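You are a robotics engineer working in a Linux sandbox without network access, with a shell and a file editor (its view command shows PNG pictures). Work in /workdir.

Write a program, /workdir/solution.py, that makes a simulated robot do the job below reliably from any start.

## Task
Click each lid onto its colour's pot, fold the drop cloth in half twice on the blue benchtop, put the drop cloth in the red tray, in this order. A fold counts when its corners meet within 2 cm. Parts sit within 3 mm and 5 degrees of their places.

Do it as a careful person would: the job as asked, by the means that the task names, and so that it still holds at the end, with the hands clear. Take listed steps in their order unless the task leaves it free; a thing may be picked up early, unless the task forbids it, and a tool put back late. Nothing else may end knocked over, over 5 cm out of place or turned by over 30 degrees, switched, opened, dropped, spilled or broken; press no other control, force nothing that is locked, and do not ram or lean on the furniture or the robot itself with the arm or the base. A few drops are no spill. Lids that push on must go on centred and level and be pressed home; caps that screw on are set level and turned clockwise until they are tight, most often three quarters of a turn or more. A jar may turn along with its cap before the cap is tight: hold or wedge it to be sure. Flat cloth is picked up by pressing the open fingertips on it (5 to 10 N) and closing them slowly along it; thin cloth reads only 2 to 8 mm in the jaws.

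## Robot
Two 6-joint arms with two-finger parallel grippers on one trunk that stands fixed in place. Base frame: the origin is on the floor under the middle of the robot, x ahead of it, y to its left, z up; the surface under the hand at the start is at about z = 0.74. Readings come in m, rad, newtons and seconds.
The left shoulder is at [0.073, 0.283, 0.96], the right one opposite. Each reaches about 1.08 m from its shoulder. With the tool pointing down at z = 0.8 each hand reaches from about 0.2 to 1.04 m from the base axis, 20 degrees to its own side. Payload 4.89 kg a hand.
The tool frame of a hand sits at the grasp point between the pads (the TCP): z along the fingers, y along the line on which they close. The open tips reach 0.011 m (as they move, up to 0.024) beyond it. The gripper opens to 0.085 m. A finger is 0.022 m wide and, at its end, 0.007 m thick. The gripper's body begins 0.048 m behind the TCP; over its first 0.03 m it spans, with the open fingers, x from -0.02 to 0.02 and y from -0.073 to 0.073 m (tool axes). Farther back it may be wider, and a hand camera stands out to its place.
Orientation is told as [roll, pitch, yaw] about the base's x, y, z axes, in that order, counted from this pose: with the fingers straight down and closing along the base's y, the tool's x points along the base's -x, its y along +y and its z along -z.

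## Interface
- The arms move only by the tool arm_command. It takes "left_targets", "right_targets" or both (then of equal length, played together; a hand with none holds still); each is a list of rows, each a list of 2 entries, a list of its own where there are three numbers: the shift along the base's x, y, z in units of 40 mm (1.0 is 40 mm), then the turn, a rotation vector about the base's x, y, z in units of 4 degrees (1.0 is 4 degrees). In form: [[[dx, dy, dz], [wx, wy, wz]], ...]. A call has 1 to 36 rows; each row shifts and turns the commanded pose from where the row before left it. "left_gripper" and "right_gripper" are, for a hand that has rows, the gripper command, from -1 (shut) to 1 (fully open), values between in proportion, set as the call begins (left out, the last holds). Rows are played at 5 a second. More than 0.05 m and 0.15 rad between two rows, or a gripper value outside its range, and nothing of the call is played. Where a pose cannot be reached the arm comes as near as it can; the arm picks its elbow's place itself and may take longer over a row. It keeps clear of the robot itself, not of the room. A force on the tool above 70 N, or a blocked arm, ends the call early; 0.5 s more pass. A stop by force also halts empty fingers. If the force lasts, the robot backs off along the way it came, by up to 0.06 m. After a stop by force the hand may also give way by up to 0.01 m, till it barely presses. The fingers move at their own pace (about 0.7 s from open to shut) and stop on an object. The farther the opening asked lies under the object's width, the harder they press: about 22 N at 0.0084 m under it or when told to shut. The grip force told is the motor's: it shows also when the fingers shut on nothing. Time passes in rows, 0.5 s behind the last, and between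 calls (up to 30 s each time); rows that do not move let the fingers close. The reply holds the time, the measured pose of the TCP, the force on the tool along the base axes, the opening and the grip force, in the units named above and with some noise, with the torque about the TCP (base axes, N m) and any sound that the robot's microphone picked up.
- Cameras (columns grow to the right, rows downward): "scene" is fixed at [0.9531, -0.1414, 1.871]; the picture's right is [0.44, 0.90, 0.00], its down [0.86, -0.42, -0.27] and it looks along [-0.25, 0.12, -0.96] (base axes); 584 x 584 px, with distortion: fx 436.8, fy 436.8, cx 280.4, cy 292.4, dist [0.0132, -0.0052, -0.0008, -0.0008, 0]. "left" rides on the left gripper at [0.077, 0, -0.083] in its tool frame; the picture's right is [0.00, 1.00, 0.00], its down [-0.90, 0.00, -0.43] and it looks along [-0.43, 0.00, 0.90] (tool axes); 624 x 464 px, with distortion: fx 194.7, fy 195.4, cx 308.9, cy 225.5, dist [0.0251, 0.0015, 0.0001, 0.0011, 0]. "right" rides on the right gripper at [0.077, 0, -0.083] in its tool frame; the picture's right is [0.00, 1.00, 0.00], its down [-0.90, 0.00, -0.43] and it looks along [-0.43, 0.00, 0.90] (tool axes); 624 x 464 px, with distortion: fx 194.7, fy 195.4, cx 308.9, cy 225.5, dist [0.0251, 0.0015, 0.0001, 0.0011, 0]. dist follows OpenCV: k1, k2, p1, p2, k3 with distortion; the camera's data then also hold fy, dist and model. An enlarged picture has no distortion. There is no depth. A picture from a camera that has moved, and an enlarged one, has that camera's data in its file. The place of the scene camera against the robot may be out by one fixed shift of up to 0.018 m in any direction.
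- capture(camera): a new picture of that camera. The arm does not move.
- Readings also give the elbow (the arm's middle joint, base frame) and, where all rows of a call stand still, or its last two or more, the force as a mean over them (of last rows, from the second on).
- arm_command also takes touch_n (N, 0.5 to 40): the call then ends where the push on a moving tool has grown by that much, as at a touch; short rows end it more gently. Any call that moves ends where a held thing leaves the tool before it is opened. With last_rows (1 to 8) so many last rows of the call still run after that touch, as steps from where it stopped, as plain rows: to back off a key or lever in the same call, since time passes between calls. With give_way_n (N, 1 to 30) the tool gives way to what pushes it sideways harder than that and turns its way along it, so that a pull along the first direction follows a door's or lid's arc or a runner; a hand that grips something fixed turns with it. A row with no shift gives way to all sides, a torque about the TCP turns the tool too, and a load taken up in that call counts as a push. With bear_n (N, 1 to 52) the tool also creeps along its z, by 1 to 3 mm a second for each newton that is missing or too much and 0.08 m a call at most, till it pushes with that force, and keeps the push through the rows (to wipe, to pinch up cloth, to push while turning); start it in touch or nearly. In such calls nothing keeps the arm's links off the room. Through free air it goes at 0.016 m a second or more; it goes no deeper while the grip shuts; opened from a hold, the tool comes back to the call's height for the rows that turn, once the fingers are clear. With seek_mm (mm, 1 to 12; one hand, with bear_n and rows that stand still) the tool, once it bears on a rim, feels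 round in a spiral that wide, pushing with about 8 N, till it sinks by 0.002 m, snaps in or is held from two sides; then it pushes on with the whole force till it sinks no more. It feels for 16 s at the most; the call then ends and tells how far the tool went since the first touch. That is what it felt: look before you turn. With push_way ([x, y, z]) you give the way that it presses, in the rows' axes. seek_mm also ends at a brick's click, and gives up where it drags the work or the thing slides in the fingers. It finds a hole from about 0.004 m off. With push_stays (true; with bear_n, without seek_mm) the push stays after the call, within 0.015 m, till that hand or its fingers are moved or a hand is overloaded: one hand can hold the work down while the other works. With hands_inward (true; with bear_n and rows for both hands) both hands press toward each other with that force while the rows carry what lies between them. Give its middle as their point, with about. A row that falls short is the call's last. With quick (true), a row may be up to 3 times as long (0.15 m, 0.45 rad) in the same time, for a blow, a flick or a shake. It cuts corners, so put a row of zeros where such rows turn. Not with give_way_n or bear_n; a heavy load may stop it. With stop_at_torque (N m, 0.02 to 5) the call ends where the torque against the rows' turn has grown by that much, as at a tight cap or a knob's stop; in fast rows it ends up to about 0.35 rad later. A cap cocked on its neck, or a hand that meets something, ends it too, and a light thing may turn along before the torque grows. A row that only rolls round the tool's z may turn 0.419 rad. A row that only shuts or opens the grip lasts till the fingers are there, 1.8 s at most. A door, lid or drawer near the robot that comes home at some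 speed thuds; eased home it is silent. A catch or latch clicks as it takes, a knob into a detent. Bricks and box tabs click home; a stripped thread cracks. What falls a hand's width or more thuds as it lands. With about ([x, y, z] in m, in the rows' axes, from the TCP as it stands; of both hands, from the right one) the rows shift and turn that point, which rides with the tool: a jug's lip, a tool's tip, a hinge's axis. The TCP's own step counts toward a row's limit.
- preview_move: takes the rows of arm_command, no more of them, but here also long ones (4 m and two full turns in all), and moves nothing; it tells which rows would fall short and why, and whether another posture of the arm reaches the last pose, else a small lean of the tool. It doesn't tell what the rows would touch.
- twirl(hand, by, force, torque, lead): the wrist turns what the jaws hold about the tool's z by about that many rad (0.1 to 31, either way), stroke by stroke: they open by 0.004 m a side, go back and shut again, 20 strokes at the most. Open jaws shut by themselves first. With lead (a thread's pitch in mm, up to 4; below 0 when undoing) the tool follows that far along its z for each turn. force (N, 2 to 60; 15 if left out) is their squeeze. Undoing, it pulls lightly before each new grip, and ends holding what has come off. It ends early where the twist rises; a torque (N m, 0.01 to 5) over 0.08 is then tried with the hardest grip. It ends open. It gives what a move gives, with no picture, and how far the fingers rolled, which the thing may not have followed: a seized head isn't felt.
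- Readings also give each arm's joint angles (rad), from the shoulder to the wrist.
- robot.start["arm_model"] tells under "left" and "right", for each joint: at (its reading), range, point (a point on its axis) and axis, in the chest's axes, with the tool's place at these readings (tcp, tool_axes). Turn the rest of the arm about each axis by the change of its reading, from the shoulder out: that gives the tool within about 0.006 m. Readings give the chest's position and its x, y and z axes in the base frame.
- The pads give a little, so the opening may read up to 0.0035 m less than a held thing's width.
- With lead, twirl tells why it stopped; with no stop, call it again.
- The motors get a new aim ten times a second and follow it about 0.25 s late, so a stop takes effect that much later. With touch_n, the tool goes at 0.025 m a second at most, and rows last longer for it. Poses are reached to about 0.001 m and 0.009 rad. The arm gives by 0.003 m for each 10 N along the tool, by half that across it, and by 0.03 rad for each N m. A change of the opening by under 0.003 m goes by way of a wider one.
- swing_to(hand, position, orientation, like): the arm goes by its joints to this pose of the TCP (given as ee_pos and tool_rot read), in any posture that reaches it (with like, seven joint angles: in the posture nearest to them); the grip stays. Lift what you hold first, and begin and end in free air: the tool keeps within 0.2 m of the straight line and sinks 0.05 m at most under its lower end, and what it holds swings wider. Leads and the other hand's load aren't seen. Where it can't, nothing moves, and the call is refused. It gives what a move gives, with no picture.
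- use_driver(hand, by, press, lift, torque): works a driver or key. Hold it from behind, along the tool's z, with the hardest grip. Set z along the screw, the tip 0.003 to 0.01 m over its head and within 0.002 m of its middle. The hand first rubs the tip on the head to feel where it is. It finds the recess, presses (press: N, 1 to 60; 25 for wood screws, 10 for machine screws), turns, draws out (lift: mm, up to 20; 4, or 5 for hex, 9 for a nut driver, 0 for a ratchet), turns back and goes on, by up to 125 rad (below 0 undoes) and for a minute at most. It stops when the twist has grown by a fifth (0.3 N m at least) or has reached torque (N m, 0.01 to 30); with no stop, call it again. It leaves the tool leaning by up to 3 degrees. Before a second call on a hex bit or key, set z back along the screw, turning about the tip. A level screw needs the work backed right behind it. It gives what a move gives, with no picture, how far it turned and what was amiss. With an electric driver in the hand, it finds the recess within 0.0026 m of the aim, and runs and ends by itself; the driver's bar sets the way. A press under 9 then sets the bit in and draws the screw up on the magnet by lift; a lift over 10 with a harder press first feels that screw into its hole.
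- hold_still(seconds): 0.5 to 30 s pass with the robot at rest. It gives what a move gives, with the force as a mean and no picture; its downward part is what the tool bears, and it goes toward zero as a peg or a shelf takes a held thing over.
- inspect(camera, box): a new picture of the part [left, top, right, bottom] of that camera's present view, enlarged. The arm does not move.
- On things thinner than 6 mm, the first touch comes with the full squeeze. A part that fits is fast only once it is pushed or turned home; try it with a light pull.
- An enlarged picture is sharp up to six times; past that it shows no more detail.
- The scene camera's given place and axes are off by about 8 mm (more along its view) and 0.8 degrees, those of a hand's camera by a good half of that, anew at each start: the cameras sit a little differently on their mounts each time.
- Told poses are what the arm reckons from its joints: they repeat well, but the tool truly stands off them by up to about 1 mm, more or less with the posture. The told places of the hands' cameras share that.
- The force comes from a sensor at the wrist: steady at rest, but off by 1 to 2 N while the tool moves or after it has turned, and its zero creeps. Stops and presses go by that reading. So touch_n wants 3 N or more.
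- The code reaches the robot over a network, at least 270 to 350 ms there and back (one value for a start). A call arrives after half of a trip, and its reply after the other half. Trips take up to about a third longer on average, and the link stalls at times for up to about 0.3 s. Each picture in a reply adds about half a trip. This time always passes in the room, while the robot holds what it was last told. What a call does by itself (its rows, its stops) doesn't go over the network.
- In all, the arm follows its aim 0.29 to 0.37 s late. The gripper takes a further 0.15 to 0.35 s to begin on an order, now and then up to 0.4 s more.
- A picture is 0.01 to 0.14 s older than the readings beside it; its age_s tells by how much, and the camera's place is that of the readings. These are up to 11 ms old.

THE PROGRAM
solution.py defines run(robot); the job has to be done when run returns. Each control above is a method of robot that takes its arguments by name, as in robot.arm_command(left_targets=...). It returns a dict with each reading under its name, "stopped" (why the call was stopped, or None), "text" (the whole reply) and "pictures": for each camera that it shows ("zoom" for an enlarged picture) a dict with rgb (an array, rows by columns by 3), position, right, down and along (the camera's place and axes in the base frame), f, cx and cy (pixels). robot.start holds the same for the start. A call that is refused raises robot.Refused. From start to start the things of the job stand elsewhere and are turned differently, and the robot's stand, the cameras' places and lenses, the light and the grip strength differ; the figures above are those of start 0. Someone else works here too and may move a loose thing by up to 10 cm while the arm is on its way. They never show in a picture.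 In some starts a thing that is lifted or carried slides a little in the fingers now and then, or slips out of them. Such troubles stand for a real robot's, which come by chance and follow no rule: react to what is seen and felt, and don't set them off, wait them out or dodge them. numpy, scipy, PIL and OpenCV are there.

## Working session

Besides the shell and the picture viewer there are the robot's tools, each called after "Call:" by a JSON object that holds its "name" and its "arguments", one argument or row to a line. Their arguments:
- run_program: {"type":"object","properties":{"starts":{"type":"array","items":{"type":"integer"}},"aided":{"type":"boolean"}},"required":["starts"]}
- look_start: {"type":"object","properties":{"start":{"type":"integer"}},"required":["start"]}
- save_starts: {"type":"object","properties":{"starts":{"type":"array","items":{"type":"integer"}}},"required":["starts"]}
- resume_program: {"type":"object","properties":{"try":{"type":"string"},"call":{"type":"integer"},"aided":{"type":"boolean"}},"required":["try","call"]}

Start 0 reads:
clock: 0.0
left_ee_pos: [0.6268, 0.3395, 1.0122]
left_tool_rot: [0.002, 0.0, 0.002]
left_force: [0.0, 0.0, 0.0]
left_ft_torque: [0.0, 0.0, 0.0]
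left_opening: 0.0851
left_finger_force: 0.1
left_joint angles: [-0.094, 0.199, 0.0, 1.689, 1.888, 1.573, -0.093]
left_elbow: [0.1439, 0.421, 1.3768]
right_ee_pos: [0.6663, -0.2559, 1.0657]
right_tool_rot: [0.0, 0.0, 0.0]
right_force: [0.0, 0.0, 0.0]
right_ft_torque: [0.0, 0.0, 0.0]
right_opening: 0.0851
right_finger_force: 0.0
right_joint angles: [0.049, 0.302, 0.0, 1.419, 1.719, 1.571, 0.049]
right_elbow: [0.186, -0.4069, 1.3659]
chest position: [-0.0001, 0.0, 0.9601]
chest axes: [[1.0, 0.0, 0.0], [0.0, 1.0, 0.0], [0.0, 0.0, 1.0]]
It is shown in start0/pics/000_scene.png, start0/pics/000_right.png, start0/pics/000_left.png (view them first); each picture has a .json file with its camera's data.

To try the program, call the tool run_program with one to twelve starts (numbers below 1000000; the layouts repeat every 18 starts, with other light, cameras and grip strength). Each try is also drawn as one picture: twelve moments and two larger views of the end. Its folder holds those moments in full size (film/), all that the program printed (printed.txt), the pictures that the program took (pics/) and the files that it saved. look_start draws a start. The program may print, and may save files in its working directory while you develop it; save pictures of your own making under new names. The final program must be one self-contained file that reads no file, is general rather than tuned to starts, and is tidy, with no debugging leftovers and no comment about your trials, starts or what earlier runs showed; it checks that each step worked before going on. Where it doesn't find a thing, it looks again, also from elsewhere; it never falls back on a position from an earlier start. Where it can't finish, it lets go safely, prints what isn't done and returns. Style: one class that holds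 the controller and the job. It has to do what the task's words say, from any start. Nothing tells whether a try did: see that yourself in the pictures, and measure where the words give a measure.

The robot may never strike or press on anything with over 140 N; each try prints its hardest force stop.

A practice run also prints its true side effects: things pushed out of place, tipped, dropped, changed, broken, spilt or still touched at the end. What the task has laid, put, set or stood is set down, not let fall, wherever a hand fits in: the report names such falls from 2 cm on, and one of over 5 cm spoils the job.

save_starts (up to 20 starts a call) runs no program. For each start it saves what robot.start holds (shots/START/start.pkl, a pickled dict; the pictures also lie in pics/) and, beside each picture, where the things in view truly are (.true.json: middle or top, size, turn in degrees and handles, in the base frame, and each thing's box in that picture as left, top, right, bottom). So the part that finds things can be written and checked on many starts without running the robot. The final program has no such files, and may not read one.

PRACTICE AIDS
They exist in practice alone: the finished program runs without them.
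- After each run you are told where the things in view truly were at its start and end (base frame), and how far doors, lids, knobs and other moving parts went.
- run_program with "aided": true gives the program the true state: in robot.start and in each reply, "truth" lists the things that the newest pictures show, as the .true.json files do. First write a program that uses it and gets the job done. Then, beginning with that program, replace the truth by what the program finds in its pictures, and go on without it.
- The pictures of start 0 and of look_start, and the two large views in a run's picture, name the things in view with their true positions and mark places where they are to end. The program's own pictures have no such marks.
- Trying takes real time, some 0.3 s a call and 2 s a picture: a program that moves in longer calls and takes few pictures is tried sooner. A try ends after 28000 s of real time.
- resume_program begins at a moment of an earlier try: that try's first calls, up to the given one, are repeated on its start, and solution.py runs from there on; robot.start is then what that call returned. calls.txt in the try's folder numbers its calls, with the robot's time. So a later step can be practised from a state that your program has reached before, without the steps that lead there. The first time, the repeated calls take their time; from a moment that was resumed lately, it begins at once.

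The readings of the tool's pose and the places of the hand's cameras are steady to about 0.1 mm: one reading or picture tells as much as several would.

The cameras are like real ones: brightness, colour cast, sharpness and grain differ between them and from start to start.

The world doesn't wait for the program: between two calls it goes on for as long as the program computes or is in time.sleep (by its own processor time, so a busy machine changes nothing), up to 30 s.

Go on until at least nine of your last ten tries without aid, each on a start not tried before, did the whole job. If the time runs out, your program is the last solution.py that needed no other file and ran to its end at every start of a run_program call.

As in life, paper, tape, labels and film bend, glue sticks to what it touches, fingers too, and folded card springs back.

```bash
cd /workdir; ls -laR . | head -50; cat start0/pics/*.json; nproc; free -g; python3 -c "import cv2, numpy, scipy; print(cv2.__version__, numpy.__version__, scipy.__version__)"
```

```text
.:
total 16
drwxr-xr-x  4 agent agent 4096 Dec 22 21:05 .
drwxr-xr-x 22 root  root  4096 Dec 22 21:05 ..
drwxr-xr-x  2 agent agent 4096 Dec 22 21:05 pics
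drwxr-xr-x  3 agent agent 4096 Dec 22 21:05 start0

./pics:
total 8
drwxr-xr-x 2 agent agent 4096 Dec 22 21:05 .
drwxr-xr-x 4 agent agent 4096 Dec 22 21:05 ..

./start0:
total 12
drwxr-xr-x 3 agent agent 4096 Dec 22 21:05 .
drwxr-xr-x 4 agent agent 4096 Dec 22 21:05 ..
drwxr-xr-x 2 agent agent 4096 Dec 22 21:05 pics

./start0/pics:
total 1308
drwxr-xr-x 2 agent agent   4096 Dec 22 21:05 .
drwxr-xr-x 3 agent agent   4096 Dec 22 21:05 ..
-rw-r--r-- 1 agent agent    271 Jan  1  1970 000_left.json
-rw-r--r-- 1 agent agent 359033 Jan  1  1970 000_left.png
-rw-r--r-- 1 agent agent    274 Jan  1  1970 000_right.json
-rw-r--r-- 1 agent agent 444311 Jan  1  1970 000_right.png
-rw-r--r-- 1 agent agent    275 Jan  1  1970 000_scene.json
-rw-r--r-- 1 agent agent 510433 Jan  1  1970 000_scene.png
{"position": [0.5504, 0.3389, 1.0962], "right": [-0.0015, 1.0, 0.002], "down": [0.9024, 0.0005, 0.4311], "along": [0.4311, 0.0024, -0.9024], "f": 194.7, "cx": 308.9, "cy": 225.5, "fy": 195.4, "dist": [0.0251, 0.0015, 0.0001, 0.0011, 0], "model": "radial", "age_s": 0.034}{"position": [0.5885, -0.2556, 1.1473], "right": [0.0016, 1.0, 0.0006], "down": [0.9029, -0.0017, 0.4298], "along": [0.4298, -0.0002, -0.9029], "f": 194.7, "cx": 308.9, "cy": 225.5, "fy": 195.4, "dist": [0.0251, 0.0015, 0.0001, 0.0011, 0], "model": "radial", "age_s": 0.032}{"position": [0.9531, -0.1414, 1.871], "right": [0.4401, 0.8979, 0.0], "down": [0.8636, -0.4233, -0.274], "along": [-0.246, 0.1206, -0.9617], "f": 436.8, "cx": 280.4, "cy": 292.4, "fy": 436.8, "dist": [0.0132, -0.0052, -0.0008, -0.0008, 0], "model": "radial", "age_s": 0.016}2
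               total        used        free      shared  buff/cache   available
Mem:               3           0           3           0           0           3
Swap:              0           0           0
4.12.0 2.3.5 1.16.1
```

View /workdir/start0/pics/000_scene.png

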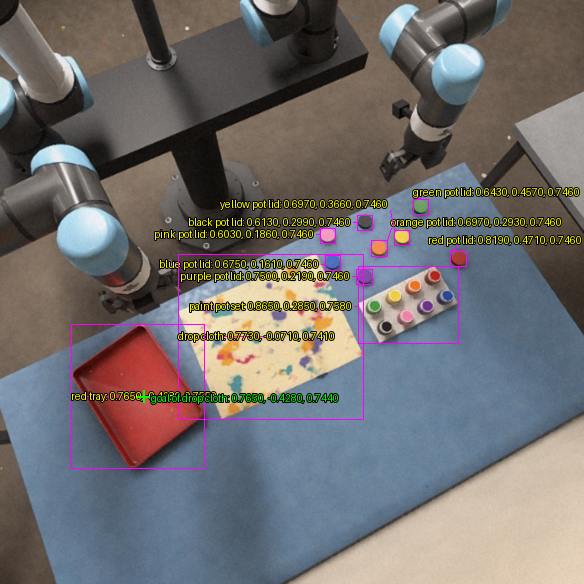

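View /workdir/start0/pics/000_right.png

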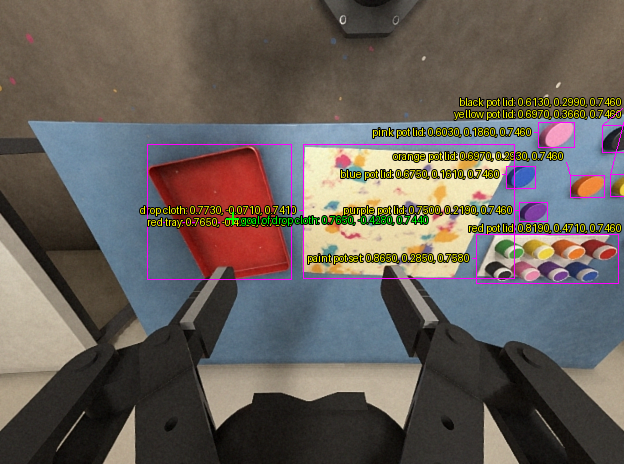

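View /workdir/start0/pics/000_left.png

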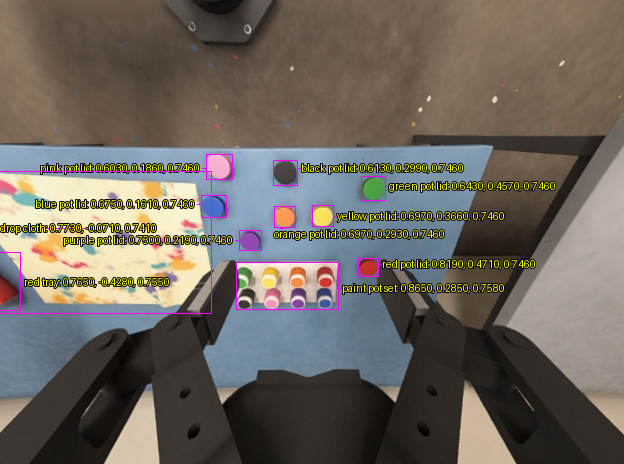

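Call:
{"name": "save_starts", "arguments": {
  "starts": [0,1,2,3,4,5,6,7,8,9,10,11,12,13,14,15,16,17]
}}

```text
shots/0: start.pkl, pics/000_scene.true.json, pics/000_right.true.json, pics/000_left.true.json
shots/1: start.pkl, pics/000_scene.true.json, pics/000_right.true.json, pics/000_left.true.json
shots/2: start.pkl, pics/000_scene.true.json, pics/000_right.true.json, pics/000_left.true.json
shots/3: start.pkl, pics/000_scene.true.json, pics/000_right.true.json, pics/000_left.true.json
shots/4: start.pkl, pics/000_scene.true.json, pics/000_right.true.json, pics/000_left.true.json
shots/5: start.pkl, pics/000_scene.true.json, pics/000_right.true.json, pics/000_left.true.json
shots/6: start.pkl, pics/000_scene.true.json, pics/000_right.true.json, pics/000_left.true.json
shots/7: start.pkl, pics/000_scene.true.json, pics/000_right.true.json, pics/000_left.true.json
shots/8: start.pkl, pics/000_scene.true.json, pics/000_right.true.json, pics/000_left.true.json
shots/9: start.pkl, pics/000_scene.true.json, pics/000_right.true.json, pics/000_left.true.json
shots/10: start.pkl, pics/000_scene.true.json, pics/000_right.true.json, pics/000_left.true.json
shots/11: start.pkl, pics/000_scene.true.json, pics/000_right.true.json, pics/000_left.true.json
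shots/12: start.pkl, pics/000_scene.true.json, pics/000_right.true.json, pics/000_left.true.json
shots/13: start.pkl, pics/000_scene.true.json, pics/000_right.true.json, pics/000_left.true.json
shots/14: start.pkl, pics/000_scene.true.json, pics/000_right.true.json, pics/000_left.true.json
shots/15: start.pkl, pics/000_scene.true.json, pics/000_right.true.json, pics/000_left.true.json
shots/16: start.pkl, pics/000_scene.true.json, pics/000_right.true.json, pics/000_left.true.json
shots/17: start.pkl, pics/000_scene.true.json, pics/000_right.true.json, pics/000_left.true.json
```

```bash
cd /workdir; ls shots/0 shots/0/pics; cat shots/0/pics/000_scene.true.json; python3 -c "
import pickle
d=pickle.load(open('shots/0/start.pkl','rb'))
for k,v in d.items():
    if k=='pictures':
        for c,p in v.items(): print(c,{a:(b if a!='rgb' else b.shape) for a,b in p.items()})
    else: print(k,v)
"
python3 -c "
from PIL import Image
for j in range(3):
    W=Image.new('RGB',(584*3,584*2))
    for i in range(6):
        W.paste(Image.open(f'shots/{j*6+i}/pics/000_scene.png'),(584*(i%3),584*(i//3)))
    W.save(f'pics/m{j}.png')
"
```

```text
shots/0:
pics
start.pkl

shots/0/pics:
000_left.json
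000_left.png
000_left.true.json
000_right.json
000_right.png
000_right.true.json
000_scene.json
000_scene.png
000_scene.true.json
{"time_s": 0.0, "things": [{"name": "red pot lid", "centre": [0.819, 0.471, 0.746], "size": [0.04, 0.04, 0.012], "yaw": -1.0, "tilt": 0, "foot_top_z": [0.74, 0.752], "box": [450, 251, 466, 266]}, {"name": "orange pot lid", "centre": [0.697, 0.293, 0.746], "size": [0.04, 0.04, 0.012], "yaw": 41.0, "tilt": 0, "foot_top_z": [0.74, 0.752], "box": [371, 240, 387, 256]}, {"name": "yellow pot lid", "centre": [0.697, 0.366, 0.746], "size": [0.04, 0.04, 0.012], "yaw": -90.0, "tilt": 0, "foot_top_z": [0.74, 0.752], "box": [394, 230, 409, 245]}, {"name": "green pot lid", "centre": [0.643, 0.457, 0.746], "size": [0.04, 0.04, 0.012], "yaw": 13.0, "tilt": 0, "foot_top_z": [0.74, 0.752], "box": [413, 199, 428, 214]}, {"name": "blue pot lid", "centre": [0.675, 0.161, 0.746], "size": [0.04, 0.04, 0.012], "yaw": -11.0, "tilt": 0, "foot_top_z": [0.74, 0.752], "box": [325, 255, 340, 270]}, {"name": "purple pot lid", "centre": [0.75, 0.219, 0.746], "size": [0.04, 0.04, 0.012], "yaw": -176.0, "tilt": 0, "foot_top_z": [0.74, 0.752], "box": [356, 269, 372, 284]}, {"name": "pink pot lid", "centre": [0.603, 0.186, 0.746], "size": [0.04, 0.04, 0.012], "yaw": -2.0, "tilt": 0, "foot_top_z": [0.74, 0.752], "box": [320, 228, 335, 243]}, {"name": "black pot lid", "centre": [0.613, 0.299, 0.746], "size": [0.04, 0.04, 0.012], "yaw": 55.0, "tilt": 0, "foot_top_z": [0.74, 0.752], "box": [357, 215, 372, 230]}, {"name": "drop cloth", "centre": [0.773, -0.071, 0.741], "corners": [[0.633, 0.135, 0.741], [0.614, -0.262, 0.741], [0.911, -0.273, 0.741], [0.93, 0.115, 0.741]], "top_z": 0.751, "own_corners": [[0.633, 0.135, 0.741], [0.614, -0.262, 0.741], [0.911, -0.273, 0.741], [0.93, 0.115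, 0.741]], "lies_open": 1.0, "box": [178, 254, 363, 419]}, {"name": "blue benchtop", "top": [0.935, -0.05, 0.74], "size": [0.7, 1.38], "yaw": 0.0}, {"name": "cloth tray", "top": [0.765, -0.428, 0.744], "size": [0.204, 0.274], "yaw": -79.0}, {"name": "paint pot set", "centre": [0.865, 0.285, 0.758], "size": [0.236, 0.116, 0.036], "yaw": -90.0, "tilt": 0, "foot_top_z": [0.74, 0.776], "box": [358, 266, 458, 343]}, {"name": "red tray", "centre": [0.765, -0.428, 0.755], "size": [0.21, 0.28, 0.03], "yaw": -79.0, "tilt": 0, "foot_top_z": [0.74, 0.77], "box": [71, 324, 204, 468]}]}stopped None
text clock: 0.0
left_ee_pos: [0.6268, 0.3395, 1.0122]
left_tool_rot: [0.002, 0.0, 0.002]
left_force: [0.0, 0.0, 0.0]
left_ft_torque: [0.0, 0.0, 0.0]
left_opening: 0.0851
left_finger_force: 0.1
left_joint angles: [-0.094, 0.199, 0.0, 1.689, 1.888, 1.573, -0.093]
left_elbow: [0.1439, 0.421, 1.3768]
right_ee_pos: [0.6663, -0.2559, 1.0657]
right_tool_rot: [0.0, 0.0, 0.0]
right_force: [0.0, 0.0, 0.0]
right_ft_torque: [0.0, 0.0, 0.0]
right_opening: 0.0851
right_finger_force: 0.0
right_joint angles: [0.049, 0.302, 0.0, 1.419, 1.719, 1.571, 0.049]
right_elbow: [0.186, -0.4069, 1.3659]
chest position: [-0.0001, 0.0, 0.9601]
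chest axes: [[1.0, 0.0, 0.0], [0.0, 1.0, 0.0], [0.0, 0.0, 1.0]]
clock 0.0
left_ee_pos [0.6268, 0.3395, 1.0122]
left_tool_rot [0.002, 0.0, 0.002]
left_force [0.0, 0.0, 0.0]
left_ft_torque [0.0, 0.0, 0.0]
left_opening 0.0851
left_finger_force 0.1
left_joint angles [-0.094, 0.199, 0.0, 1.689, 1.888, 1.573, -0.093]
left_elbow [0.1439, 0.421, 1.3768]
right_ee_pos [0.6663, -0.2559, 1.0657]
right_tool_rot [0.0, 0.0, 0.0]
right_force [0.0, 0.0, 0.0]
right_ft_torque [0.0, 0.0, 0.0]
right_opening 0.0851
right_finger_force 0.0
right_joint angles [0.049, 0.302, 0.0, 1.419, 1.719, 1.571, 0.049]
right_elbow [0.186, -0.4069, 1.3659]
chest position [-0.0001, 0.0, 0.9601]
chest axes [[1.0, 0.0, 0.0], [0.0, 1.0, 0.0], [0.0, 0.0, 1.0]]
scene {'position': array([ 0.9531, -0.1414,  1.871 ]), 'right': array([0.4401, 0.8979, 0.    ]), 'down': array([ 0.8636, -0.4233, -0.274 ]), 'along': array([-0.246 ,  0.1206, -0.9617]), 'f': 436.8, 'cx': 280.4, 'cy': 292.4, 'fy': 436.8, 'dist': array([ 0.0132, -0.0052, -0.0008, -0.0008,  0.    ]), 'model': 'radial', 'age_s': 0.016, 'rgb': (584, 584, 3)}
right {'position': array([ 0.5885, -0.2556,  1.1473]), 'right': array([1.6e-03, 1.0e+00, 6.0e-04]), 'down': array([ 0.9029, -0.0017,  0.4298]), 'along': array([ 4.298e-01, -2.000e-04, -9.029e-01]), 'f': 194.7, 'cx': 308.9, 'cy': 225.5, 'fy': 195.4, 'dist': array([0.0251, 0.0015, 0.0001, 0.0011, 0.    ]), 'model': 'radial', 'age_s': 0.032, 'rgb': (464, 624, 3)}
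left {'position': array([0.5504, 0.3389, 1.0962]), 'right': array([-0.0015,  1.    ,  0.002 ]), 'down': array([9.024e-01, 5.000e-04, 4.311e-01]), 'along': array([ 0.4311,  0.0024, -0.9024]), 'f': 194.7, 'cx': 308.9, 'cy': 225.5, 'fy': 195.4, 'dist': array([0.0251, 0.0015, 0.0001, 0.0011, 0.    ]), 'model': 'radial', 'age_s': 0.034, 'rgb': (464, 624, 3)}
arm_model {'left': {'at': [-0.09425, 0.19879, 0.0, 1.6893, 1.88914, 1.57254, -0.09198], 'range': [[-2.96706, 2.96706], [-1.65806, 1.95477], [0.0, 0.0], [0.03491, 2.86234], [-1.15192, 4.76475], [-2.96706, 2.96706], [-3.05433, 3.05433]], 'point': [[0.06, 0.42, 0.0], [0.073, 0.2826, 0.0], [0.073, 0.2826, 0.0], [0.1443, 0.4209, 0.4166], [0.515, 0.456, 0.2943], [0.527, 0.3295, 0.2943], [0.6266, 0.3391, 0.1944]], 'axis': [[0.0, 0.0, -1.0], [-0.0941, 0.9956, 0.0], [0.0, 0.0, 0.0], [-0.0941, 0.9956, 0.0], [0.0941, -0.9956, 0.0], [0.9956, 0.0941, 0.0009], [-0.0008, -0.0019, 1.0]], 'slides': [False, False, False, False, False, False, False], 'tcp': [0.6267, 0.3394, 0.0523], 'tool_axes': [[-1.0, -0.0024, -0.0008], [-0.0024, 1.0, 0.0019], [0.0008, 0.0019, -1.0]]}, 'right': {'at': [0.04939, 0.30124, 0.0, 1.41878, 1.71967, 1.57045, 0.04957], 'range': [[-2.96706, 2.96706], [-1.65806, 1.95477], [0.0, 0.0], [0.03491, 2.86234], [-1.15192, 4.76475], [-2.96706, 2.96706], [-3.05433, 3.05433]], 'point': [[0.06, -0.42, 0.0], [0.0532, -0.2822, 0.0], [0.0532, -0.2822, 0.0], [0.1856, -0.4068, 0.4059], [0.5728, -0.3877, 0.3476], [0.5665, -0.2608, 0.3476], [0.6663, -0.2559, 0.2475]], 'axis': [[0.0, 0.0, 1.0], [-0.0493, 0.9988, 0.0], [0.0, 0.0, 0.0], [-0.0493, 0.9988, 0.0], [0.0493, -0.9988, 0.0], [-0.9988, -0.0493, 0.0003], [-0.0003, 0.0003, -1.0]], 'slides': [False, False, False, False, False, False, False], 'tcp': [0.6663, -0.2558, 0.1055], 'tool_axes':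 [[-1.0, 0.0003, 0.0003], [0.0003, 1.0, 0.0003], [-0.0003, 0.0003, -1.0]]}}
```

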